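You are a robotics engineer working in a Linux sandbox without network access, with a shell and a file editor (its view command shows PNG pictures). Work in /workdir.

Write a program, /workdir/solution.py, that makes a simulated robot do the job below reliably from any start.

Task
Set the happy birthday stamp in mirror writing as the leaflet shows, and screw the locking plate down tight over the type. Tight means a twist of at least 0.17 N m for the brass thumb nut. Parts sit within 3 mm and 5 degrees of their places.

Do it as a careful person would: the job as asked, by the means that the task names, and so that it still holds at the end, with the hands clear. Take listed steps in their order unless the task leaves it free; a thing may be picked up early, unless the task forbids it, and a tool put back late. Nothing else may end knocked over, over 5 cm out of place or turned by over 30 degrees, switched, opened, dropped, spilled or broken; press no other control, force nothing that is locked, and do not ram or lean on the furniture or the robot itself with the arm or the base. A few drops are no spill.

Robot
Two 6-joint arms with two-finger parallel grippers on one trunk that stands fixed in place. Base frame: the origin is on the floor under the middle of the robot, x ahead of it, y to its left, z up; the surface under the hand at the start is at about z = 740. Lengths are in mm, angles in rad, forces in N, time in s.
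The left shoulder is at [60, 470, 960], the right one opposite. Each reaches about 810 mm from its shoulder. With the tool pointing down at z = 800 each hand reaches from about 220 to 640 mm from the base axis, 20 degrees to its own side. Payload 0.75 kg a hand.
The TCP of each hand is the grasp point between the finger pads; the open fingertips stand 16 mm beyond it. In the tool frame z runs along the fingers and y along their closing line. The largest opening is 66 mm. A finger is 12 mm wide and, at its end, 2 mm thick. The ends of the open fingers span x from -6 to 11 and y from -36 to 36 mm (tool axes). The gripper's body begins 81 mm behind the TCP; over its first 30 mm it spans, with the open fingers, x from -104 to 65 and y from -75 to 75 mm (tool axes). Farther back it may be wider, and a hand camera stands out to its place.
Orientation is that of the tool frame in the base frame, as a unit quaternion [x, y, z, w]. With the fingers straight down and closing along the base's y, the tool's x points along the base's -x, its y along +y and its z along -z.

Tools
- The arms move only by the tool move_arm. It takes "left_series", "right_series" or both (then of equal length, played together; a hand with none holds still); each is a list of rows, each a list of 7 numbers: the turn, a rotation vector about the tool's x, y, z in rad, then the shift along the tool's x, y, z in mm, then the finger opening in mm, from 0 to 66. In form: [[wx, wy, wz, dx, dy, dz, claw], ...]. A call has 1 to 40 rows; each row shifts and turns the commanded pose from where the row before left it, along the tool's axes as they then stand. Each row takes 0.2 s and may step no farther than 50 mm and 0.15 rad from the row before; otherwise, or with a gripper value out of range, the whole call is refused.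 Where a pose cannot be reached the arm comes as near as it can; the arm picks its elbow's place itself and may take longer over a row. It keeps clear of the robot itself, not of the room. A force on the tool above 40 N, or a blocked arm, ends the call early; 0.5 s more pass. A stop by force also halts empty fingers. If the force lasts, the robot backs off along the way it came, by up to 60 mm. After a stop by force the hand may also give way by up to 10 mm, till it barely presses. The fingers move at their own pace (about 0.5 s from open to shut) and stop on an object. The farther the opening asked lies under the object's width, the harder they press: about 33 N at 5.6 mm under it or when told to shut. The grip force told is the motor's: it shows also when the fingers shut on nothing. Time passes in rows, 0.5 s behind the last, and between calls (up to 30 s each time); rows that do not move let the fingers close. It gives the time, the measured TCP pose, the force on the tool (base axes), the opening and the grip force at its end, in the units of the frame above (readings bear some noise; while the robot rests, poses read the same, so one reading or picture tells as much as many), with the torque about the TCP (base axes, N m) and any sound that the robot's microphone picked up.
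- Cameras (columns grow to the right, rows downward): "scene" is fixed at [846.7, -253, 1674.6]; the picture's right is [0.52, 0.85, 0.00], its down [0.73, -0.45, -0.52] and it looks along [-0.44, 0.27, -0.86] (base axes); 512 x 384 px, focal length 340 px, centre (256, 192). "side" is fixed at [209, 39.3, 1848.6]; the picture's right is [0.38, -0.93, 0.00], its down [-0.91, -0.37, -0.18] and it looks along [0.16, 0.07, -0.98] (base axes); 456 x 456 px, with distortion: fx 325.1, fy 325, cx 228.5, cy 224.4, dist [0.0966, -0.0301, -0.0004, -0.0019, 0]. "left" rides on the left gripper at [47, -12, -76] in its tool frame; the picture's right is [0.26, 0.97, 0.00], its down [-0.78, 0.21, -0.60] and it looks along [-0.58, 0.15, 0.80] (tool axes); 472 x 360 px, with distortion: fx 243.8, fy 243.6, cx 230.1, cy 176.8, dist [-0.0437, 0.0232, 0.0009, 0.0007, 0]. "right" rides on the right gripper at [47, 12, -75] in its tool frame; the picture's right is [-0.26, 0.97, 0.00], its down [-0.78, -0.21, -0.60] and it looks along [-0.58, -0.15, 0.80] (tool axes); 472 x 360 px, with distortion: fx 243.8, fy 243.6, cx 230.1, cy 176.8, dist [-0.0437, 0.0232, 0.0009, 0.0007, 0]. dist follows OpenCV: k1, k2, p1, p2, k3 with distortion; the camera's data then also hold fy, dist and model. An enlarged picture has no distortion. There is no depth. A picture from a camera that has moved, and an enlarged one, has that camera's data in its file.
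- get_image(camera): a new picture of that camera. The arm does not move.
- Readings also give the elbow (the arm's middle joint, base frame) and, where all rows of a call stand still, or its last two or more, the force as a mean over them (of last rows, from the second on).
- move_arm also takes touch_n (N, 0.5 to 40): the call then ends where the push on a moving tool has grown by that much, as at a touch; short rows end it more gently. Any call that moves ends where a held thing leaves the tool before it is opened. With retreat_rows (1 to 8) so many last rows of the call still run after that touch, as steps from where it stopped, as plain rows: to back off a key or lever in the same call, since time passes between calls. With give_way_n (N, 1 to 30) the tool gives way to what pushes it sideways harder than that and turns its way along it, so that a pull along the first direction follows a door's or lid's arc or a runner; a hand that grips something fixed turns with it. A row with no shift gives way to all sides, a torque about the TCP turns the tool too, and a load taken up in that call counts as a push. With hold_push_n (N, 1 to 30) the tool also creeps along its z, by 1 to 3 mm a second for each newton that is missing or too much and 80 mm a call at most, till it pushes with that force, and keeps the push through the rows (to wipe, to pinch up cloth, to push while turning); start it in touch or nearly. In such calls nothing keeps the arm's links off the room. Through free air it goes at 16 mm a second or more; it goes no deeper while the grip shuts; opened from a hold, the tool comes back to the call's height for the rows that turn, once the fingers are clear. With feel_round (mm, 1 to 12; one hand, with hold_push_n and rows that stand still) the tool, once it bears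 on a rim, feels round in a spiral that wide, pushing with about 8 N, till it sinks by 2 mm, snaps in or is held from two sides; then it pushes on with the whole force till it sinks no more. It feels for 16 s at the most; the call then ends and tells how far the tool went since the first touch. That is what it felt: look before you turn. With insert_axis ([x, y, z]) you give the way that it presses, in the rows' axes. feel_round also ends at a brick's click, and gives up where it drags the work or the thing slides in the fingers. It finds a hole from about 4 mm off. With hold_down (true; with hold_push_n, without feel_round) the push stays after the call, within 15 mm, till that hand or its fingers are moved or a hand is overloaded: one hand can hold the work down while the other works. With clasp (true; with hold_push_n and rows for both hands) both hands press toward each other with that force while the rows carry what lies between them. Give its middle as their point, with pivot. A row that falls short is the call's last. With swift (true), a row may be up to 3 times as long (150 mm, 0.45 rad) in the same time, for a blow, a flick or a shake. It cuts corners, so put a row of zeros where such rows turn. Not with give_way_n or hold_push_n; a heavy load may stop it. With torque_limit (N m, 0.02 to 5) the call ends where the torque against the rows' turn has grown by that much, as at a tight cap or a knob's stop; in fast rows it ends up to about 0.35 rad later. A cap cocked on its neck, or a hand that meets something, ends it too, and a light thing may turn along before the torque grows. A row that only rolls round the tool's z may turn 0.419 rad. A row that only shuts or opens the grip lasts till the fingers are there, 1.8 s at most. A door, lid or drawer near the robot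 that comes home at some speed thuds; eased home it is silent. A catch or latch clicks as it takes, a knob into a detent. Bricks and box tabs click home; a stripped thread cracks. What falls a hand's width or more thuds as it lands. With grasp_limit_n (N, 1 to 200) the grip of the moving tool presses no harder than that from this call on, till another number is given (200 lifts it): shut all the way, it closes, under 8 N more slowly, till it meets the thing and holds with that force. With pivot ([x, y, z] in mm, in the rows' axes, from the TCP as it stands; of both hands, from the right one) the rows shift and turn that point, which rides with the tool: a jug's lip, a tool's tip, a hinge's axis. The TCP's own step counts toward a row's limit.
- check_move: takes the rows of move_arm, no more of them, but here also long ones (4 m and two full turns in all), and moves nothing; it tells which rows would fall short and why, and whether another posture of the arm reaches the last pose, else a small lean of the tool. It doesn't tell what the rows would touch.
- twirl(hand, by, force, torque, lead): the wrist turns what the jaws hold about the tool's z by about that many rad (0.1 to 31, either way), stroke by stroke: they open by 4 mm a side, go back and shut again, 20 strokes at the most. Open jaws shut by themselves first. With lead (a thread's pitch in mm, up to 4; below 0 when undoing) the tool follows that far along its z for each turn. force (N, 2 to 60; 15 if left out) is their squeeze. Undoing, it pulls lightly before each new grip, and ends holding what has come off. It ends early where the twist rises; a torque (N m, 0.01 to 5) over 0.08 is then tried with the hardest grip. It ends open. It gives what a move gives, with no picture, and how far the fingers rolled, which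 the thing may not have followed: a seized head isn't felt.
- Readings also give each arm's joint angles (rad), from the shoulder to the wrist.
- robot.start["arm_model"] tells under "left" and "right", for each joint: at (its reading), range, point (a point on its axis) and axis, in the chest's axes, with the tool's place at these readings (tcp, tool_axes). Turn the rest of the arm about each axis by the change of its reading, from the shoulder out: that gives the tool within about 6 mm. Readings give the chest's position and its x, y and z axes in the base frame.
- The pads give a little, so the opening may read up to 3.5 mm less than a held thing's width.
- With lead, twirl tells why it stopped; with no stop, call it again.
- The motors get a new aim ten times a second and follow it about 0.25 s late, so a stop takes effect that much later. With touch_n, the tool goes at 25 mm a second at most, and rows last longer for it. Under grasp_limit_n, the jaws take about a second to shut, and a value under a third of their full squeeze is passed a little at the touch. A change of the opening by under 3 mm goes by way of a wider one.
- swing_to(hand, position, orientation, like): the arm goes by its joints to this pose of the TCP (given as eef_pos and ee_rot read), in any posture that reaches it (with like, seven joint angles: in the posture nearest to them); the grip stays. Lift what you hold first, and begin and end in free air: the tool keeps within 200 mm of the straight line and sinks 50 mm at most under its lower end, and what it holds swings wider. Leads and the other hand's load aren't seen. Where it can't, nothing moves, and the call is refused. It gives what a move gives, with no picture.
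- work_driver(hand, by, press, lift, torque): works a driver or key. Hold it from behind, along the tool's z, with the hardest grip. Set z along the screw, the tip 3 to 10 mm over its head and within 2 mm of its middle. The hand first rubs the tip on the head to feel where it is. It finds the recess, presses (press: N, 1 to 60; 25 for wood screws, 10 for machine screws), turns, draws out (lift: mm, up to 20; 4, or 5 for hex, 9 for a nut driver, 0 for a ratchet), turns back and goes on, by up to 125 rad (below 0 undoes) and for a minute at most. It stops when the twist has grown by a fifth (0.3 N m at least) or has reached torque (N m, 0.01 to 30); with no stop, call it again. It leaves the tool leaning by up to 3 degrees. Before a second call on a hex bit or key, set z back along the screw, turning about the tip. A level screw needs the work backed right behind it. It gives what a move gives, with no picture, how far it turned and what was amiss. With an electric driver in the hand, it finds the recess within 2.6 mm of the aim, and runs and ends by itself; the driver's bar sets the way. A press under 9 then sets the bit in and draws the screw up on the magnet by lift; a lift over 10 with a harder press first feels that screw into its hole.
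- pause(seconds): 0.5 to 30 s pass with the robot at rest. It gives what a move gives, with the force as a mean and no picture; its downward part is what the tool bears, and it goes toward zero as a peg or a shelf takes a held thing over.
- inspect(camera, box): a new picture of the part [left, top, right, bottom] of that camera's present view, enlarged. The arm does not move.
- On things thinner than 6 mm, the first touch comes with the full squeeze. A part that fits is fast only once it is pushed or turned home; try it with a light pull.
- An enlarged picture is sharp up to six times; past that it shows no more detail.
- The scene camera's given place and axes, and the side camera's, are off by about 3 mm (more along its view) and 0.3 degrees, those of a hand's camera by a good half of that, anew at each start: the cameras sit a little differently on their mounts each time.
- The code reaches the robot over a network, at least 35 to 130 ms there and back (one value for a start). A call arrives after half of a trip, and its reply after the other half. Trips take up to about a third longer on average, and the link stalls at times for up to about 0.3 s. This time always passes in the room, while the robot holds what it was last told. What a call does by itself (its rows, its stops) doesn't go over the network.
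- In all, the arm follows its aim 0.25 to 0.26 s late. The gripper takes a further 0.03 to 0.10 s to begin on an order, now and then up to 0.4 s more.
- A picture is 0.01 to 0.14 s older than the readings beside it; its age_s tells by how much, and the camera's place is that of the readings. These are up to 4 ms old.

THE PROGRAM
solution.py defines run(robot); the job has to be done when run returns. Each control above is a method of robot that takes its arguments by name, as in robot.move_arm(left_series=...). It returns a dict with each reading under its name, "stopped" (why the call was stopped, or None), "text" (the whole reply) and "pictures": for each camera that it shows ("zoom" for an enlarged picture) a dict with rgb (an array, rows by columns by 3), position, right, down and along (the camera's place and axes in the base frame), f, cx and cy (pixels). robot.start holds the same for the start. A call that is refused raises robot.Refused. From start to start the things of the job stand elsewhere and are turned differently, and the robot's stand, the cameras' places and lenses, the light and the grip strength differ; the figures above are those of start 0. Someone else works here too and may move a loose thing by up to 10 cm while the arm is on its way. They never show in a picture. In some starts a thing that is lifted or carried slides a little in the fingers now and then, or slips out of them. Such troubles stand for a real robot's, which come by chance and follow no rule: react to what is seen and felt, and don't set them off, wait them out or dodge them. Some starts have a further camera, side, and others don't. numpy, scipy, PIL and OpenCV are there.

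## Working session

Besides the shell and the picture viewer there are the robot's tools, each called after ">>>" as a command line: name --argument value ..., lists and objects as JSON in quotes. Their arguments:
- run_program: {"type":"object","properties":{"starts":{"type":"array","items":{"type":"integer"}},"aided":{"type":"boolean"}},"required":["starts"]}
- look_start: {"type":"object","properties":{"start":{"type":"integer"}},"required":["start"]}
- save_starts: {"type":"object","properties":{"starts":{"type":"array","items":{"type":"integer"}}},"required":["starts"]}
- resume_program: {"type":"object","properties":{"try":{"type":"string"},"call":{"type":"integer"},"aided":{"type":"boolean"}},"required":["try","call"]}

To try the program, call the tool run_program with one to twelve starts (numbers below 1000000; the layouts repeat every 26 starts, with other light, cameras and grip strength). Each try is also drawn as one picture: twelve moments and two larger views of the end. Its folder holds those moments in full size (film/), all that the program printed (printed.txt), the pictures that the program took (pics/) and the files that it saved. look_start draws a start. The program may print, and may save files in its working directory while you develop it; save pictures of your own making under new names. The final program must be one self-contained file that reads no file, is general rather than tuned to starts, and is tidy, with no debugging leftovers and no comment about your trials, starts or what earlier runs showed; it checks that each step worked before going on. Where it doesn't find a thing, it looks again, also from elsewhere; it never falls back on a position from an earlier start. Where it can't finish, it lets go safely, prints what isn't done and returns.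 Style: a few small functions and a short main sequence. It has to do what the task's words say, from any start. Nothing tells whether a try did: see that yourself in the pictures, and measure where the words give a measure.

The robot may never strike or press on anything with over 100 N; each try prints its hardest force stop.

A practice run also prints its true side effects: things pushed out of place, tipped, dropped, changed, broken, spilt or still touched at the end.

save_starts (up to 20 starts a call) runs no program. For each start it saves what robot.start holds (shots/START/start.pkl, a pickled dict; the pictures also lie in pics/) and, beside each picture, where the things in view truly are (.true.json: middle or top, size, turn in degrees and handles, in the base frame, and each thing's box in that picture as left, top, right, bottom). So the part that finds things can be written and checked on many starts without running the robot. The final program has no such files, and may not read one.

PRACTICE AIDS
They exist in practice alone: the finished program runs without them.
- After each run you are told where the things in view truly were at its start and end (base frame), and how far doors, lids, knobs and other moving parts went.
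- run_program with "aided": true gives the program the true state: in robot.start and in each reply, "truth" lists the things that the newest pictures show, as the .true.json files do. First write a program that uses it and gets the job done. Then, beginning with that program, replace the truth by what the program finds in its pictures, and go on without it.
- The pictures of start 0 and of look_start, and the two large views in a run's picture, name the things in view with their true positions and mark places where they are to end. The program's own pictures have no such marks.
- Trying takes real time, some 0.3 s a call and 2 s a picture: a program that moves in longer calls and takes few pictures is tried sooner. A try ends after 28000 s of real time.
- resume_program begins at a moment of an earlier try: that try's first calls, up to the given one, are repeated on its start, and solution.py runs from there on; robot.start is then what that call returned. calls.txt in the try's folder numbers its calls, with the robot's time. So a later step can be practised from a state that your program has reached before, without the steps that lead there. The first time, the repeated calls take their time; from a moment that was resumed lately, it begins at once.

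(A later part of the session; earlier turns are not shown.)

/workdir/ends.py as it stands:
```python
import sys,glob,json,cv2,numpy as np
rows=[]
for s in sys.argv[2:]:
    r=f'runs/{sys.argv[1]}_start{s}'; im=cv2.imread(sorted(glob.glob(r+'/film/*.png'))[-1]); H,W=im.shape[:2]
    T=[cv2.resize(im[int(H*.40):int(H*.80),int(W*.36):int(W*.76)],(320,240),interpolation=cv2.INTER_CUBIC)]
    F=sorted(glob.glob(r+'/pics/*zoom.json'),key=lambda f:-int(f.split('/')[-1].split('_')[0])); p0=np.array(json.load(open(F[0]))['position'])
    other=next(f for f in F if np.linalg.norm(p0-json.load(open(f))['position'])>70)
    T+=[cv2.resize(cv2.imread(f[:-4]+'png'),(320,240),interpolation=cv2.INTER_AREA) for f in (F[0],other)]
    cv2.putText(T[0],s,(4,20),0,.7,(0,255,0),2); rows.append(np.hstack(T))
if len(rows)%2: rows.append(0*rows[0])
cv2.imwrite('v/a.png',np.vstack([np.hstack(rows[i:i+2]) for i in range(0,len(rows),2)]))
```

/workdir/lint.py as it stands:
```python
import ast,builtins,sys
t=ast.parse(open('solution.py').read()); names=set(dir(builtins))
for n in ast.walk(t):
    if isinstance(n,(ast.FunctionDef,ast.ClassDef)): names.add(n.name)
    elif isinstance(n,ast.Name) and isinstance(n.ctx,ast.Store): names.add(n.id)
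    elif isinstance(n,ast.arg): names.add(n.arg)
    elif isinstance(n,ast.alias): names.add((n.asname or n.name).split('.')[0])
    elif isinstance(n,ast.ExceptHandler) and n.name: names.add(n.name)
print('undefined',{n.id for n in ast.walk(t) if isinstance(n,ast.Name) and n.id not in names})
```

View /workdir/v/a.png

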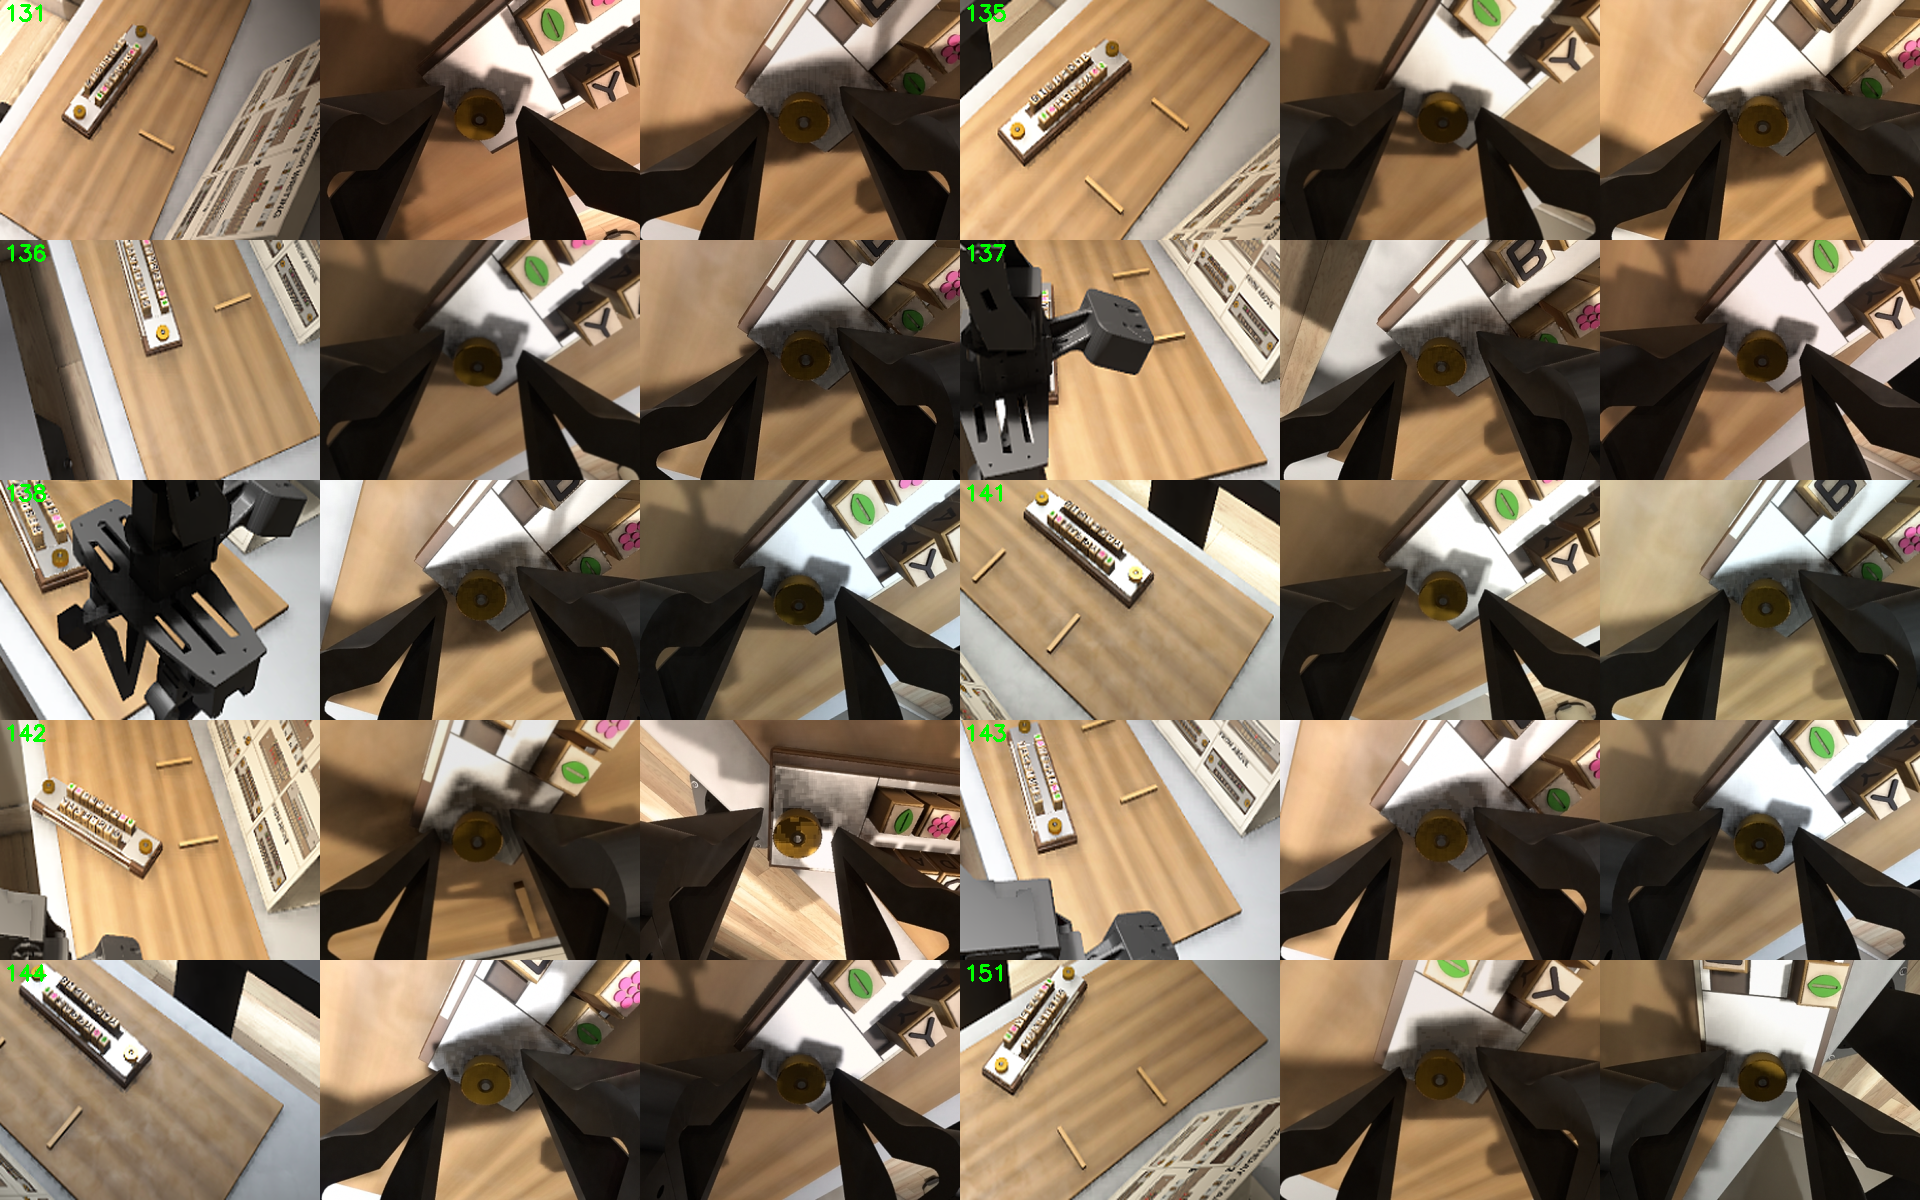

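```bash
cd /workdir; python final.py; python lint.py; python -c "import solution"; cp -r src src_bak045; cp solution.py final045.py; diff final044.py final045.py
```

```text
unused local update {'self'}
1927 lines; longest 146
undefined set()
363c363,364
< TIPPED = shift(6.2, 0, FLOOR + 7) @ spin(-Y * rad(62))        # a type that has fallen over in its pocket
---
> ASKEW = [spin(Z * turn) @ shift(x, y, FLOOR + z) @ spin(rad(tilt)) for turn in (0, np.pi)        # in a pocket: fallen over, or caught on the rim
>          for x, y, z, tilt in ((6.2, 0, 7, -62 * Y), (0, 0, 2.4, 20 * Y), (0, 0.8, 2.6, 14 * X))]
401a403
> DROOP = np.array([0, 0.05, 0, 0, 0, 0])                # rad that the outstretched arm hangs below its aim
452c454
<         angles = np.c_[joints - self.limits[0], self.limits[1] - joints, 1.8 - abs(joints[:, 3]), joints[:, 4] - 0.25]
---
>         angles = np.c_[joints - self.limits[0], self.limits[1] + DROOP - joints, 1.8 - abs(joints[:, 3]), joints[:, 4] - 0.25]
946,953c948,961
<     def enter_tipped(self, views):
<         """Enters and masks the types that all views show fallen over in their pockets."""
<         for pocket, turn in itertools.product(filter(self.is_empty, POCKETS), (0, np.pi)):
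<             starts = [view.blocks[0][0] @ shift(*pocket, 0) @ spin(Z * turn) @ TIPPED for view in views]
<             scores, poses = zip(*[fit(TYPE, view, pose, (2, 2, 2, 0.03, 0.15, 0.03), axes=pose[:3, :3]) for view, pose in zip(views, starts)])
<             if min(scores) > 0.58:
<                 fallen = Thing(TYPE, poses[0])
<                 self.things = [thing for thing in self.things if norm(thing.middle() - fallen.middle()) > 13] + [fallen]
---
>     def enter_askew(self, views):
>         """Enters and masks the types that all views show askew in their pockets."""
>         def fitted(view, place):
>             start = view.blocks[0][0] @ place
>             score, pose = fit(TYPE, view, start, (2, 2, 2, 0.05, 0.15, 0.03), axes=start[:3, :3])
>             return score * (support(TYPE, view, pose) > 0.2), pose
> 
>         for pocket in filter(self.is_empty, POCKETS):
>             fits = [zip(*[fitted(view, shift(*pocket, 0) @ pose) for view in views]) for pose in ASKEW]
>             score, poses = best((min(scores), poses) for scores, poses in fits)
>             if score > 0.58:
>                 found = Thing(TYPE, poses[0])
>                 self.update(found, views[0], score, poses[0])
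>                 self.things = [thing for thing in self.things if norm(thing.middle() - found.middle()) > 13] + [found]
994c1002
<             self.enter_tipped(views)
---
>             self.enter_askew(views)
1159,1160c1167,1169
<     drop = bench.ground(lowest) - lowest[2] if shape is not PLATE else 0
<     drop *= abs(drop) < 12
---
>     ground = bench.ground(lowest)
>     drop = np.clip(lowest[2], BOARD + FLOOR if ground == BOARD + RIM else ground, ground) - lowest[2]
>     drop *= abs(drop) < 12 and shape is not PLATE
```

>>> run_program --starts '[134,158,159,160,165,166,171,172,173,174,175,179]'

```text
start 134: the program ran to its end; ended at 1683 s after 846 calls; force stops 0; side effects: none; picture: runs/046_start134/film.png
truly, at the start (base frame, mm): greeting stamp holder middle [460.0, 35.0, 768.0], turned -90.0 degrees; leaf type middle [539.0, 245.0, 766.0], turned 76.0 degrees; flower type middle [339.0, 141.0, 766.0], turned -43.0 degrees; letter h type middle [410.0, 417.0, 757.0], turned 92.0 degrees; letter a type middle [505.0, 371.0, 766.0], turned 101.0 degrees; letter p type middle [399.0, 14.0, 766.0], turned 39.0 degrees; letter p type middle [394.0, 365.0, 766.0], turned 18.0 degrees; letter y type middle [429.0, -153.0, 766.0], turned -68.0 degrees; flower type middle [446.0, 462.0, 757.0], turned -86.0 degrees; leaf type middle [408.0, 250.0, 766.0], turned 165.0 degrees; letter b type middle [407.0, -346.0, 749.0], turned -173.0 degrees; letter i type middle [631.0, -140.0, 766.0], turned -119.0 degrees; letter r type middle [529.0, 6.0, 766.0], turned -173.0 degrees; letter t type middle [643.0, -28.0, 766.0], turned -171.0 degrees; letter h type middle [528.0, -273.0, 766.0], turned 155.0 degrees; letter d type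 middle [300.0, 246.0, 757.0], turned 129.0 degrees
truly, at the end (base frame, mm): greeting stamp holder middle [439.0, 42.0, 768.0], turned -99.0 degrees; leaf type middle [467.0, 106.0, 778.0], turned -99.0 degrees; flower type middle [449.0, -10.0, 778.0], turned -99.0 degrees; letter h type middle [452.0, 6.0, 778.0], turned -99.0 degrees; letter a type middle [454.0, 23.0, 778.0], turned -99.0 degrees; letter p type middle [459.0, 56.0, 778.0], turned -99.0 degrees; letter p type middle [457.0, 39.0, 778.0], turned -99.0 degrees; letter y type middle [462.0, 73.0, 778.0], turned -99.0 degrees; flower type middle [464.0, 90.0, 778.0], turned 81.0 degrees; leaf type middle [446.0, -27.0, 778.0], turned 81.0 degrees; letter b type middle [414.0, -14.0, 778.0], turned -99.0 degrees; letter i type middle [417.0, 3.0, 778.0], turned -99.0 degrees; letter r type middle [419.0, 20.0, 778.0], turned -99.0 degrees; letter t type middle [422.0, 36.0, 778.0], turned -99.0 degrees; letter h type middle [424.0, 53.0, 778.0], turned -99.0 degrees; letter d type middle [427.0, 70.0, 778.0], turned -99.0 degrees
The types are set, the plate is on and both nuts are tight.

start 158: the program ran to its end; ended at 1294 s after 664 calls; force stops 0; side effects: none; picture: runs/046_start158/film.png
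truly, at the start (base frame, mm): greeting stamp holder middle [460.0, 35.0, 768.0], turned -90.0 degrees; leaf type middle [347.0, 275.0, 766.0], turned 169.0 degrees; flower type middle [546.0, 333.0, 766.0], turned -41.0 degrees; letter h type middle [339.0, 211.0, 766.0], turned -34.0 degrees; letter a type middle [391.0, 453.0, 757.0], turned -160.0 degrees; letter p type middle [556.0, -269.0, 766.0], turned 146.0 degrees; letter p type middle [337.0, 92.0, 766.0], turned 82.0 degrees; letter y type middle [344.0, -194.0, 766.0], turned 56.0 degrees; flower type middle [518.0, -32.0, 766.0], turned 13.0 degrees; leaf type middle [511.0, 433.0, 757.0], turned -103.0 degrees; letter b type middle [413.0, -317.0, 757.0], turned -73.0 degrees; letter i type middle [536.0, 26.0, 766.0], turned 105.0 degrees; letter r type middle [607.0, 284.0, 766.0], turned 25.0 degrees; letter t type middle [303.0, -45.0, 757.0], turned 55.0 degrees; letter h type middle [548.0, -170.0, 766.0], turned -23.0 degrees; letter d type middle [390.0, 166.0, 766.0], turned -65.0 degrees
truly, at the end (base frame, mm): greeting stamp holder middle [455.0, 37.0, 768.0], turned -97.0 degrees; leaf type middle [464.0, -32.0, 778.0], turned 83.0 degrees; flower type middle [478.0, 85.0, 778.0], turned 83.0 degrees; letter h type middle [468.0, 1.0, 778.0], turned 83.0 degrees; letter a type middle [470.0, 18.0, 778.0], turned -97.0 degrees; letter p type middle [474.0, 51.0, 778.0], turned -97.0 degrees; letter p type middle [472.0, 35.0, 778.0], turned -97.0 degrees; letter y type middle [445.0, 97.0, 778.0], turned -97.0 degrees; flower type middle [466.0, -16.0, 778.0], turned 83.0 degrees; leaf type middle [480.0, 102.0, 778.0], turned 83.0 degrees; letter b type middle [431.0, -20.0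, 778.0], turned -96.0 degrees; letter i type middle [433.0, -3.0, 778.0], turned 83.0 degrees; letter r type middle [435.0, 13.0, 778.0], turned -97.0 degrees; letter t type middle [437.0, 30.0, 778.0], turned -97.0 degrees; letter h type middle [439.0, 47.0, 778.0], turned 83.0 degrees; letter d type middle [441.0, 64.0, 778.0], turned -97.0 degrees
The types are set, the plate is on and both nuts are tight.

start 159: the program ran to its end; ended at 1466 s after 762 calls; force stops 0; side effects: none; picture: runs/046_start159/film.png
truly, at the start (base frame, mm): greeting stamp holder middle [460.0, 35.0, 768.0], turned -90.0 degrees; leaf type middle [552.0, 221.0, 766.0], turned 177.0 degrees; flower type middle [546.0, 335.0, 766.0], turned -180.0 degrees; letter h type middle [376.0, 148.0, 766.0], turned -52.0 degrees; letter a type middle [360.0, 435.0, 757.0], turned 30.0 degrees; letter p type middle [502.0, -206.0, 766.0], turned -110.0 degrees; letter p type middle [304.0, 186.0, 757.0], turned -25.0 degrees; letter y type middle [470.0, -297.0, 766.0], turned -168.0 degrees; flower type middle [642.0, 289.0, 766.0], turned -138.0 degrees; leaf type middle [365.0, 30.0, 766.0], turned -25.0 degrees; letter b type middle [299.0, -228.0, 757.0], turned -51.0 degrees; letter i type middle [434.0, -162.0, 766.0], turned -39.0 degrees; letter r type middle [559.0, 283.0, 766.0], turned 61.0 degrees; letter t type middle [518.0, -250.0, 766.0], turned 24.0 degrees; letter h type middle [404.0, -345.0, 757.0], turned -26.0 degrees; letter d type middle [478.0, 214.0, 766.0], turned -9.0 degrees
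truly, at the end (base frame, mm): greeting stamp holder middle [461.0, 60.0, 768.0], turned -93.0 degrees; leaf type middle [482.0, 126.0, 778.0], turned -93.0 degrees; flower type middle [475.0, 8.0, 778.0], turned 87.0 degrees; letter h type middle [476.0, 25.0, 778.0], turned 87.0 degrees; letter a type middle [477.0, 42.0, 778.0], turned -93.0 degrees; letter p type middle [479.0, 76.0, 778.0], turned -93.0 degrees; letter p type middle [478.0, 59.0, 778.0], turned -94.0 degrees; letter y type middle [480.0, 93.0, 778.0], turned -94.0 degrees; flower type middle [481.0, 110.0, 778.0], turned 86.0 degrees; leaf type middle [474.0, -9.0, 778.0], turned 87.0 degrees; letter b type middle [441.0, 2.0, 778.0], turned -93.0 degrees; letter i type middle [442.0, 19.0, 778.0], turned -93.0 degrees; letter r type middle [442.0, 36.0, 778.0], turned -93.0 degrees; letter t type middle [443.0, 52.0, 778.0], turned -93.0 degrees; letter h type middle [444.0, 70.0, 778.0], turned 87.0 degrees; letter d type middle [445.0, 87.0, 778.0], turned -93.0 degrees
The types are set, the plate is on and both nuts are tight.

start 160: the program ran to its end; ended at 1495 s after 751 calls; force stops 0; side effects: none; picture: runs/046_start160/film.png
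truly, at the start (base frame, mm): greeting stamp holder middle [460.0, 35.0, 768.0], turned -90.0 degrees; leaf type middle [539.0, 245.0, 766.0], turned 76.0 degrees; flower type middle [339.0, 141.0, 766.0], turned -43.0 degrees; letter h type middle [409.0, 417.0, 757.0], turned 92.0 degrees; letter a type middle [505.0, 371.0, 766.0], turned 101.0 degrees; letter p type middle [399.0, 14.0, 766.0], turned 39.0 degrees; letter p type middle [394.0, 365.0, 766.0], turned 18.0 degrees; letter y type middle [429.0, -153.0, 766.0], turned -68.0 degrees; flower type middle [446.0, 462.0, 757.0], turned -86.0 degrees; leaf type middle [408.0, 250.0, 766.0], turned 165.0 degrees; letter b type middle [407.0, -346.0, 749.0], turned -173.0 degrees; letter i type middle [631.0, -140.0, 766.0], turned -119.0 degrees; letter r type middle [529.0, 6.0, 766.0], turned -173.0 degrees; letter t type middle [643.0, -28.0, 766.0], turned -171.0 degrees; letter h type middle [528.0, -273.0, 766.0], turned 155.0 degrees; letter d type middle [300.0, 246.0, 757.0], turned 129.0 degrees
truly, at the end (base frame, mm): greeting stamp holder middle [449.0, 48.0, 768.0], turned -92.0 degrees; leaf type middle [469.0, 115.0, 778.0], turned -92.0 degrees; flower type middle [465.0, -3.0, 778.0], turned -92.0 degrees; letter h type middle [465.0, 13.0, 778.0], turned -92.0 degrees; letter a type middle [466.0, 30.0, 778.0], turned -92.0 degrees; letter p type middle [467.0, 64.0, 778.0], turned -92.0 degrees; letter p type middle [466.0, 47.0, 778.0], turned -92.0 degrees; letter y type middle [468.0, 81.0, 778.0], turned -92.0 degrees; flower type middle [468.0, 98.0, 778.0], turned 88.0 degrees; leaf type middle [464.0, -20.0, 778.0], turned 88.0 degrees; letter b type middle [431.0, -11.0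, 778.0], turned -92.0 degrees; letter i type middle [431.0, 6.0, 778.0], turned -92.0 degrees; letter r type middle [432.0, 23.0, 778.0], turned -92.0 degrees; letter t type middle [432.0, 40.0, 778.0], turned -92.0 degrees; letter h type middle [433.0, 57.0, 778.0], turned -92.0 degrees; letter d type middle [433.0, 74.0, 778.0], turned -92.0 degrees
The types are set, the plate is on and both nuts are tight.

start 165: the program ran to its end; ended at 1372 s after 679 calls; force stops 0; side effects: none; picture: runs/046_start165/film.png
truly, at the start (base frame, mm): greeting stamp holder middle [422.0, 3.0, 768.0], turned 92.0 degrees; leaf type middle [264.0, 130.0, 757.0], turned -85.0 degrees; flower type middle [352.0, 206.0, 766.0], turned 121.0 degrees; letter h type middle [480.0, 248.0, 766.0], turned 163.0 degrees; letter a type middle [548.0, 197.0, 766.0], turned 147.0 degrees; letter p type middle [344.0, -386.0, 757.0], turned 31.0 degrees; letter p type middle [317.0, 364.0, 757.0], turned 76.0 degrees; letter y type middle [299.0, -71.0, 766.0], turned 5.0 degrees; flower type middle [489.0, 322.0, 766.0], turned -5.0 degrees; leaf type middle [583.0, 144.0, 766.0], turned 138.0 degrees; letter b type middle [293.0, -129.0, 766.0], turned -32.0 degrees; letter i type middle [317.0, -220.0, 766.0], turned -61.0 degrees; letter r type middle [507.0, 191.0, 766.0], turned 116.0 degrees; letter t type middle [467.0, -352.0, 766.0], turned 34.0 degrees; letter h type middle [332.0, -116.0, 766.0], turned -166.0 degrees; letter d type middle [253.0, 252.0, 747.0], turned -4.0 degrees
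truly, at the end (base frame, mm): greeting stamp holder middle [403.0, -1.0, 768.0], turned 89.0 degrees; leaf type middle [387.0, 67.0, 778.0], turned 89.0 degrees; flower type middle [387.0, 50.0, 778.0], turned 89.0 degrees; letter h type middle [386.0, 33.0, 778.0], turned 89.0 degrees; letter a type middle [420.0, -43.0, 778.0], turned 89.0 degrees; letter p type middle [386.0, -18.0, 778.0], turned 89.0 degrees; letter p type middle [386.0, -1.0, 778.0], turned 89.0 degrees; letter y type middle [419.0, -61.0, 778.0], turned 89.0 degrees; flower type middle [386.0, -52.0, 778.0], turned 89.0 degrees; leaf type middle [385.0, -69.0, 778.0], turned 90.0 degrees; letter b type middle [421.0, 58.0, 778.0], turned 89.0 degrees; letter i type middle [420.0, 41.0, 778.0], turned 89.0 degrees; letter r type middle [420.0, 24.0, 778.0], turned 89.0 degrees; letter t type middle [420.0, 7.0, 778.0], turned 89.0 degrees; letter h type middle [420.0, -10.0, 778.0], turned -91.0 degrees; letter d type middle [420.0, -26.0, 778.0], turned 89.0 degrees
The types are set, the plate is on and both nuts are tight.

start 166: the program ran to its end; ended at 1351 s after 679 calls; force stops 0; side effects: none; picture: runs/046_start166/film.png
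truly, at the start (base frame, mm): greeting stamp holder middle [460.0, -15.0, 768.0], turned -90.0 degrees; leaf type middle [554.0, 358.0, 757.0], turned 5.0 degrees; flower type middle [602.0, 175.0, 766.0], turned -86.0 degrees; letter h type middle [629.0, 278.0, 766.0], turned -125.0 degrees; letter a type middle [470.0, 155.0, 766.0], turned -32.0 degrees; letter p type middle [434.0, -225.0, 766.0], turned 56.0 degrees; letter p type middle [564.0, 196.0, 766.0], turned -105.0 degrees; letter y type middle [359.0, -71.0, 766.0], turned -29.0 degrees; flower type middle [342.0, 359.0, 749.0], turned 178.0 degrees; leaf type middle [321.0, 375.0, 757.0], turned -120.0 degrees; letter b type middle [351.0, -121.0, 766.0], turned -88.0 degrees; letter i type middle [392.0, 71.0, 766.0], turned -10.0 degrees; letter r type middle [642.0, 204.0, 766.0], turned 3.0 degrees; letter t type middle [368.0, -387.0, 747.0], turned -29.0 degrees; letter h type middle [628.0, -208.0, 766.0], turned 16.0 degrees; letter d type middle [447.0, 368.0, 757.0], turned 148.0 degrees
truly, at the end (base frame, mm): greeting stamp holder middle [451.0, -31.0, 768.0], turned -92.0 degrees; leaf type middle [470.0, 36.0, 778.0], turned -92.0 degrees; flower type middle [466.0, -82.0, 778.0], turned 88.0 degrees; letter h type middle [434.0, -22.0, 778.0], turned 88.0 degrees; letter a type middle [436.0, 12.0, 778.0], turned -92.0 degrees; letter p type middle [468.0, -31.0, 778.0], turned -92.0 degrees; letter p type middle [469.0, -14.0, 778.0], turned -92.0 degrees; letter y type middle [469.0, 3.0, 778.0], turned -92.0 degrees; flower type middle [470.0, 20.0, 778.0], turned -92.0 degrees; leaf type middle [466.0, -99.0, 778.0], turned 88.0 degrees; letter b type middle [432.0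, -89.0, 778.0], turned -92.0 degrees; letter i type middle [433.0, -72.0, 778.0], turned 88.0 degrees; letter r type middle [433.0, -56.0, 778.0], turned -92.0 degrees; letter t type middle [434.0, -39.0, 778.0], turned -92.0 degrees; letter h type middle [467.0, -65.0, 778.0], turned 88.0 degrees; letter d type middle [435.0, -5.0, 778.0], turned -92.0 degrees
The types are set, the plate is on and both nuts are tight.

start 171: the program ran to its end; ended at 1506 s after 735 calls; force stops 0; side effects: none; picture: runs/046_start171/film.png
truly, at the start (base frame, mm): greeting stamp holder middle [482.0, 100.0, 768.0], turned 88.0 degrees; leaf type middle [380.0, 319.0, 766.0], turned 57.0 degrees; flower type middle [347.0, 197.0, 766.0], turned 89.0 degrees; letter h type middle [300.0, 71.0, 757.0], turned -144.0 degrees; letter a type middle [391.0, 204.0, 766.0], turned -114.0 degrees; letter p type middle [363.0, -74.0, 766.0], turned -115.0 degrees; letter p type middle [617.0, 354.0, 757.0], turned -73.0 degrees; letter y type middle [632.0, -197.0, 766.0], turned -124.0 degrees; flower type middle [365.0, 104.0, 766.0], turned -69.0 degrees; leaf type middle [532.0, 402.0, 757.0], turned 153.0 degrees; letter b type middle [615.0, -273.0, 766.0], turned -11.0 degrees; letter i type middle [430.0, -351.0, 766.0], turned 71.0 degrees; letter r type middle [403.0, 396.0, 757.0], turned 15.0 degrees; letter t type middle [304.0, -82.0, 757.0], turned -165.0 degrees; letter h type middle [571.0, -326.0, 766.0], turned -92.0 degrees; letter d type middle [558.0, 203.0, 766.0], turned 76.0 degrees
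truly, at the end (base frame, mm): greeting stamp holder middle [439.0, 95.0, 768.0], turned 74.0 degrees; leaf type middle [441.0, 165.0, 778.0], turned 74.0 degrees; flower type middle [436.0, 149.0, 778.0], turned 74.0 degrees; letter h type middle [432.0, 133.0, 778.0], turned 74.0 degrees; letter a type middle [427.0, 117.0, 778.0], turned 74.0 degrees; letter p type middle [418.0, 84.0, 778.0], turned 74.0 degrees; letter p type middle [422.0, 100.0, 778.0], turned 74.0 degrees; letter y type middle [413.0, 68.0, 778.0], turned 74.0 degrees; flower type middle [408.0, 51.0, 778.0], turned -106.0 degrees; leaf type middle [404.0, 35.0, 778.0], turned 74.0 degrees; letter b type middle [471.0, 148.0, 778.0], turned 74.0 degrees; letter i type middle [467.0, 131.0, 778.0], turned -106.0 degrees; letter r type middle [462.0, 115.0, 778.0], turned 74.0 degrees; letter t type middle [457.0, 99.0, 778.0], turned 74.0 degrees; letter h type middle [453.0, 83.0, 778.0], turned -106.0 degrees; letter d type middle [448.0, 67.0, 778.0], turned 74.0 degrees
The types are set, the plate is on and both nuts are tight.

start 172: the program ran to its end; ended at 1455 s after 675 calls; force stops 0; side effects: none; picture: runs/046_start172/film.png
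truly, at the start (base frame, mm): greeting stamp holder middle [410.0, -15.0, 768.0], turned -90.0 degrees; leaf type middle [253.0, 103.0, 747.0], turned 42.0 degrees; flower type middle [248.0, 44.0, 747.0], turned -165.0 degrees; letter h type middle [381.0, 363.0, 757.0], turned 37.0 degrees; letter a type middle [372.0, 178.0, 766.0], turned -57.0 degrees; letter p type middle [525.0, -309.0, 766.0], turned -73.0 degrees; letter p type middle [484.0, -54.0, 766.0], turned 5.0 degrees; letter y type middle [263.0, -225.0, 757.0], turned -105.0 degrees; flower type middle [527.0, 186.0, 766.0], turned -101.0 degrees; leaf type middle [284.0, -31.0, 766.0], turned -35.0 degrees; letter b type middle [332.0, -81.0, 766.0], turned 19.0 degrees; letter i type middle [441.0, -257.0, 766.0], turned 85.0 degrees; letter r type middle [390.0, 249.0, 766.0], turned -10.0 degrees; letter t type middle [526.0, -254.0, 766.0], turned -154.0 degrees; letter h type middle [484.0, -217.0, 766.0], turned -119.0 degrees; letter d type middle [452.0, 204.0, 766.0], turned -80.0 degrees
truly, at the end (base frame, mm): greeting stamp holder middle [401.0, -22.0, 768.0], turned -91.0 degrees; leaf type middle [420.0, 46.0, 778.0], turned 89.0 degrees; flower type middle [420.0, 29.0, 778.0], turned 89.0 degrees; letter h type middle [385.0, -13.0, 778.0], turned 89.0 degrees; letter a type middle [386.0, 21.0, 778.0], turned -91.0 degrees; letter p type middle [419.0, -23.0, 778.0], turned -91.0 degrees; letter p type middle [419.0, -5.0, 778.0], turned -91.0 degrees; letter y type middle [419.0, 11.0, 778.0], turned -91.0 degrees; flower type middle [418.0, -73.0, 778.0], turned 88.0 degrees; leaf type middle [417.0, -90.0, 778.0], turned 89.0 degrees; letter b type middle [384.0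, -81.0, 778.0], turned -91.0 degrees; letter i type middle [384.0, -64.0, 778.0], turned -91.0 degrees; letter r type middle [384.0, -47.0, 778.0], turned -91.0 degrees; letter t type middle [385.0, -30.0, 778.0], turned -92.0 degrees; letter h type middle [418.0, -57.0, 778.0], turned 89.0 degrees; letter d type middle [385.0, 4.0, 778.0], turned -91.0 degrees
The types are set, the plate is on and both nuts are tight.

start 173: the program ran to its end; ended at 1537 s after 781 calls; force stops 0; side effects: none; picture: runs/046_start173/film.png
truly, at the start (base frame, mm): greeting stamp holder middle [460.0, 85.0, 768.0], turned -90.0 degrees; leaf type middle [383.0, 463.0, 757.0], turned 117.0 degrees; flower type middle [344.0, 128.0, 766.0], turned -31.0 degrees; letter h type middle [305.0, 244.0, 747.0], turned -123.0 degrees; letter a type middle [635.0, 457.0, 757.0], turned -132.0 degrees; letter p type middle [387.0, 185.0, 766.0], turned 120.0 degrees; letter p type middle [342.0, 56.0, 766.0], turned 95.0 degrees; letter y type middle [393.0, 15.0, 766.0], turned 16.0 degrees; flower type middle [367.0, 347.0, 766.0], turned -88.0 degrees; leaf type middle [513.0, 495.0, 757.0], turned -175.0 degrees; letter b type middle [418.0, -66.0, 766.0], turned 88.0 degrees; letter i type middle [299.0, -144.0, 757.0], turned 78.0 degrees; letter r type middle [336.0, 294.0, 766.0], turned -168.0 degrees; letter t type middle [294.0, 78.0, 757.0], turned -173.0 degrees; letter h type middle [549.0, -322.0, 757.0], turned -92.0 degrees; letter d type middle [470.0, 460.0, 757.0], turned -69.0 degrees
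truly, at the end (base frame, mm): greeting stamp holder middle [436.0, 82.0, 768.0], turned -95.0 degrees; leaf type middle [447.0, 12.0, 778.0], turned 85.0 degrees; flower type middle [449.0, 29.0, 778.0], turned -95.0 degrees; letter h type middle [421.0, 92.0, 778.0], turned 85.0 degrees; letter a type middle [452.0, 63.0, 778.0], turned -95.0 degrees; letter p type middle [454.0, 80.0, 778.0], turned -95.0 degrees; letter p type middle [455.0, 97.0, 778.0], turned -95.0 degrees; letter y type middle [457.0, 114.0, 778.0], turned -95.0 degrees; flower type middle [458.0, 131.0, 778.0], turned 85.0 degrees; leaf type middle [460.0, 148.0, 778.0], turned 85.0 degrees; letter b type middle [414.0, 24.0, 778.0], turned -95.0 degrees; letter i type middle [416.0, 41.0, 778.0], turned 85.0 degrees; letter r type middle [417.0, 58.0, 778.0], turned -95.0 degrees; letter t type middle [419.0, 75.0, 778.0], turned -95.0 degrees; letter h type middle [451.0, 46.0, 778.0], turned -95.0 degrees; letter d type middle [422.0, 109.0, 778.0], turned -95.0 degrees
The types are set, the plate is on and both nuts are tight.

start 174: the program ran to its end; ended at 1489 s after 747 calls; force stops 0; side effects: none; picture: runs/046_start174/film.png
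truly, at the start (base frame, mm): greeting stamp holder middle [460.0, 35.0, 768.0], turned -90.0 degrees; leaf type middle [301.0, 366.0, 757.0], turned 148.0 degrees; flower type middle [309.0, 151.0, 757.0], turned -12.0 degrees; letter h type middle [378.0, 284.0, 766.0], turned -3.0 degrees; letter a type middle [300.0, -7.0, 747.0], turned -25.0 degrees; letter p type middle [314.0, -177.0, 757.0], turned -69.0 degrees; letter p type middle [502.0, 437.0, 757.0], turned 61.0 degrees; letter y type middle [440.0, -294.0, 766.0], turned -63.0 degrees; flower type middle [397.0, 406.0, 747.0], turned -70.0 degrees; leaf type middle [532.0, 106.0, 766.0], turned 30.0 degrees; letter b type middle [358.0, -96.0, 766.0], turned 164.0 degrees; letter i type middle [634.0, -130.0, 766.0], turned -157.0 degrees; letter r type middle [628.0, 256.0, 766.0], turned 161.0 degrees; letter t type middle [380.0, 147.0, 766.0], turned 104.0 degrees; letter h type middle [688.0, -215.0, 749.0], turned 108.0 degrees; letter d type middle [351.0, 327.0, 766.0], turned -12.0 degrees
truly, at the end (base frame, mm): greeting stamp holder middle [458.0, 36.0, 768.0], turned -94.0 degrees; leaf type middle [479.0, 103.0, 778.0], turned 86.0 degrees; flower type middle [472.0, -15.0, 778.0], turned 86.0 degrees; letter h type middle [473.0, 1.0, 778.0], turned 86.0 degrees; letter a type middle [444.0, 80.0, 778.0], turned -94.0 degrees; letter p type middle [476.0, 52.0, 778.0], turned -94.0 degrees; letter p type middle [475.0, 35.0, 778.0], turned -94.0 degrees; letter y type middle [445.0, 97.0, 778.0], turned -94.0 degrees; flower type middle [478.0, 86.0, 778.0], turned -94.0 degrees; leaf type middle [470.0, -32.0, 778.0], turned -94.0 degrees; letter b type middle [437.0, -22.0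, 778.0], turned -94.0 degrees; letter i type middle [438.0, -5.0, 778.0], turned -94.0 degrees; letter r type middle [439.0, 12.0, 778.0], turned -93.0 degrees; letter t type middle [440.0, 29.0, 778.0], turned -94.0 degrees; letter h type middle [441.0, 46.0, 778.0], turned -94.0 degrees; letter d type middle [443.0, 63.0, 778.0], turned -94.0 degrees
The types are set, the plate is on and both nuts are tight.

start 175: the program ran to its end; ended at 1350 s after 675 calls; force stops 0; side effects: none; picture: runs/046_start175/film.png
truly, at the start (base frame, mm): greeting stamp holder middle [460.0, 85.0, 768.0], turned -90.0 degrees; leaf type middle [557.0, 315.0, 766.0], turned -24.0 degrees; flower type middle [398.0, 128.0, 766.0], turned -160.0 degrees; letter h type middle [628.0, 382.0, 766.0], turned 133.0 degrees; letter a type middle [389.0, 418.0, 766.0], turned 166.0 degrees; letter p type middle [406.0, -143.0, 766.0], turned -40.0 degrees; letter p type middle [660.0, 452.0, 757.0], turned 0.0 degrees; letter y type middle [563.0, -147.0, 766.0], turned 76.0 degrees; flower type middle [297.0, 57.0, 757.0], turned -36.0 degrees; leaf type middle [562.0, 385.0, 766.0], turned -46.0 degrees; letter b type middle [526.0, 40.0, 766.0], turned 38.0 degrees; letter i type middle [608.0, -159.0, 766.0], turned 9.0 degrees; letter r type middle [534.0, 158.0, 766.0], turned -145.0 degrees; letter t type middle [479.0, -142.0, 766.0], turned -102.0 degrees; letter h type middle [611.0, -119.0, 766.0], turned 22.0 degrees; letter d type middle [524.0, 473.0, 757.0], turned -62.0 degrees
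truly, at the end (base frame, mm): greeting stamp holder middle [439.0, 85.0, 768.0], turned -96.0 degrees; leaf type middle [463.0, 151.0, 778.0], turned -96.0 degrees; flower type middle [450.0, 33.0, 778.0], turned 84.0 degrees; letter h type middle [452.0, 50.0, 778.0], turned 84.0 degrees; letter a type middle [454.0, 67.0, 778.0], turned -96.0 degrees; letter p type middle [458.0, 100.0, 778.0], turned -96.0 degrees; letter p type middle [456.0, 84.0, 778.0], turned -96.0 degrees; letter y type middle [428.0, 146.0, 778.0], turned -96.0 degrees; flower type middle [461.0, 134.0, 778.0], turned -96.0 degrees; leaf type middle [449.0, 16.0, 778.0], turned -96.0 degrees; letter b type middle [416.0, 28.0, 778.0], turned -96.0 degrees; letter i type middle [418.0, 45.0, 778.0], turned 84.0 degrees; letter r type middle [419.0, 62.0, 778.0], turned -96.0 degrees; letter t type middle [421.0, 79.0, 778.0], turned -96.0 degrees; letter h type middle [423.0, 96.0, 778.0], turned -96.0 degrees; letter d type middle [425.0, 112.0, 778.0], turned -96.0 degrees
The types are set, the plate is on and both nuts are tight.

start 179: the program ran to its end; ended at 1512 s after 771 calls; force stops 0; side effects: none; picture: runs/046_start179/film.png
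truly, at the start (base frame, mm): greeting stamp holder middle [460.0, 35.0, 768.0], turned -90.0 degrees; leaf type middle [533.0, 369.0, 766.0], turned 179.0 degrees; flower type middle [383.0, 97.0, 766.0], turned -108.0 degrees; letter h type middle [572.0, 406.0, 757.0], turned 6.0 degrees; letter a type middle [388.0, 461.0, 757.0], turned 64.0 degrees; letter p type middle [368.0, -95.0, 766.0], turned -41.0 degrees; letter p type middle [557.0, 228.0, 766.0], turned 131.0 degrees; letter y type middle [523.0, 67.0, 766.0], turned 26.0 degrees; flower type middle [667.0, 303.0, 747.0], turned -21.0 degrees; leaf type middle [451.0, 399.0, 747.0], turned -119.0 degrees; letter b type middle [476.0, -295.0, 766.0], turned -100.0 degrees; letter i type middle [339.0, 121.0, 766.0], turned -118.0 degrees; letter r type middle [387.0, 322.0, 766.0], turned 177.0 degrees; letter t type middle [299.0, -239.0, 757.0], turned -110.0 degrees; letter h type middle [379.0, -262.0, 766.0], turned -116.0 degrees; letter d type middle [301.0, -37.0, 757.0], turned -140.0 degrees
truly, at the end (base frame, mm): greeting stamp holder middle [449.0, 38.0, 768.0], turned -96.0 degrees; leaf type middle [459.0, -31.0, 778.0], turned -96.0 degrees; flower type middle [461.0, -14.0, 778.0], turned -96.0 degrees; letter h type middle [463.0, 3.0, 778.0], turned -96.0 degrees; letter a type middle [464.0, 20.0, 778.0], turned -96.0 degrees; letter p type middle [468.0, 53.0, 778.0], turned -96.0 degrees; letter p type middle [466.0, 36.0, 778.0], turned -96.0 degrees; letter y type middle [469.0, 70.0, 778.0], turned -96.0 degrees; flower type middle [471.0, 87.0, 778.0], turned 84.0 degrees; leaf type middle [473.0, 104.0, 778.0], turned -96.0 degrees; letter b type middle [426.0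, -19.0, 778.0], turned -96.0 degrees; letter i type middle [428.0, -2.0, 778.0], turned -96.0 degrees; letter r type middle [430.0, 15.0, 778.0], turned -96.0 degrees; letter t type middle [431.0, 32.0, 778.0], turned -96.0 degrees; letter h type middle [433.0, 49.0, 778.0], turned 84.0 degrees; letter d type middle [435.0, 66.0, 778.0], turned -96.0 degrees
The types are set, the plate is on and both nuts are tight.
```

```bash
cd /workdir && cmp solution.py final045.py && echo same && python ends.py 046 134 158 159 160 165 166 171 172 173 174 175 179; ls -la v/a.png; for s in 134 158 159 160 165 166 171 172 173 174 175 179; do echo "== $s"; tail -n 4 runs/046_start$s/printed.txt; done
```

```text
same
-rw-r--r-- 1 agent agent 3843552 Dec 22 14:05 v/a.png
== 134
The types are set, the plate is on and both nuts are tight.
== 158
The types are set, the plate is on and both nuts are tight.
== 159
The types are set, the plate is on and both nuts are tight.
== 160
The types are set, the plate is on and both nuts are tight.
== 165
The types are set, the plate is on and both nuts are tight.
== 166
The types are set, the plate is on and both nuts are tight.
== 171
The types are set, the plate is on and both nuts are tight.
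== 172
The types are set, the plate is on and both nuts are tight.
== 173
The types are set, the plate is on and both nuts are tight.
== 174
The types are set, the plate is on and both nuts are tight.
== 175
The types are set, the plate is on and both nuts are tight.
== 179
The types are set, the plate is on and both nuts are tight.
```

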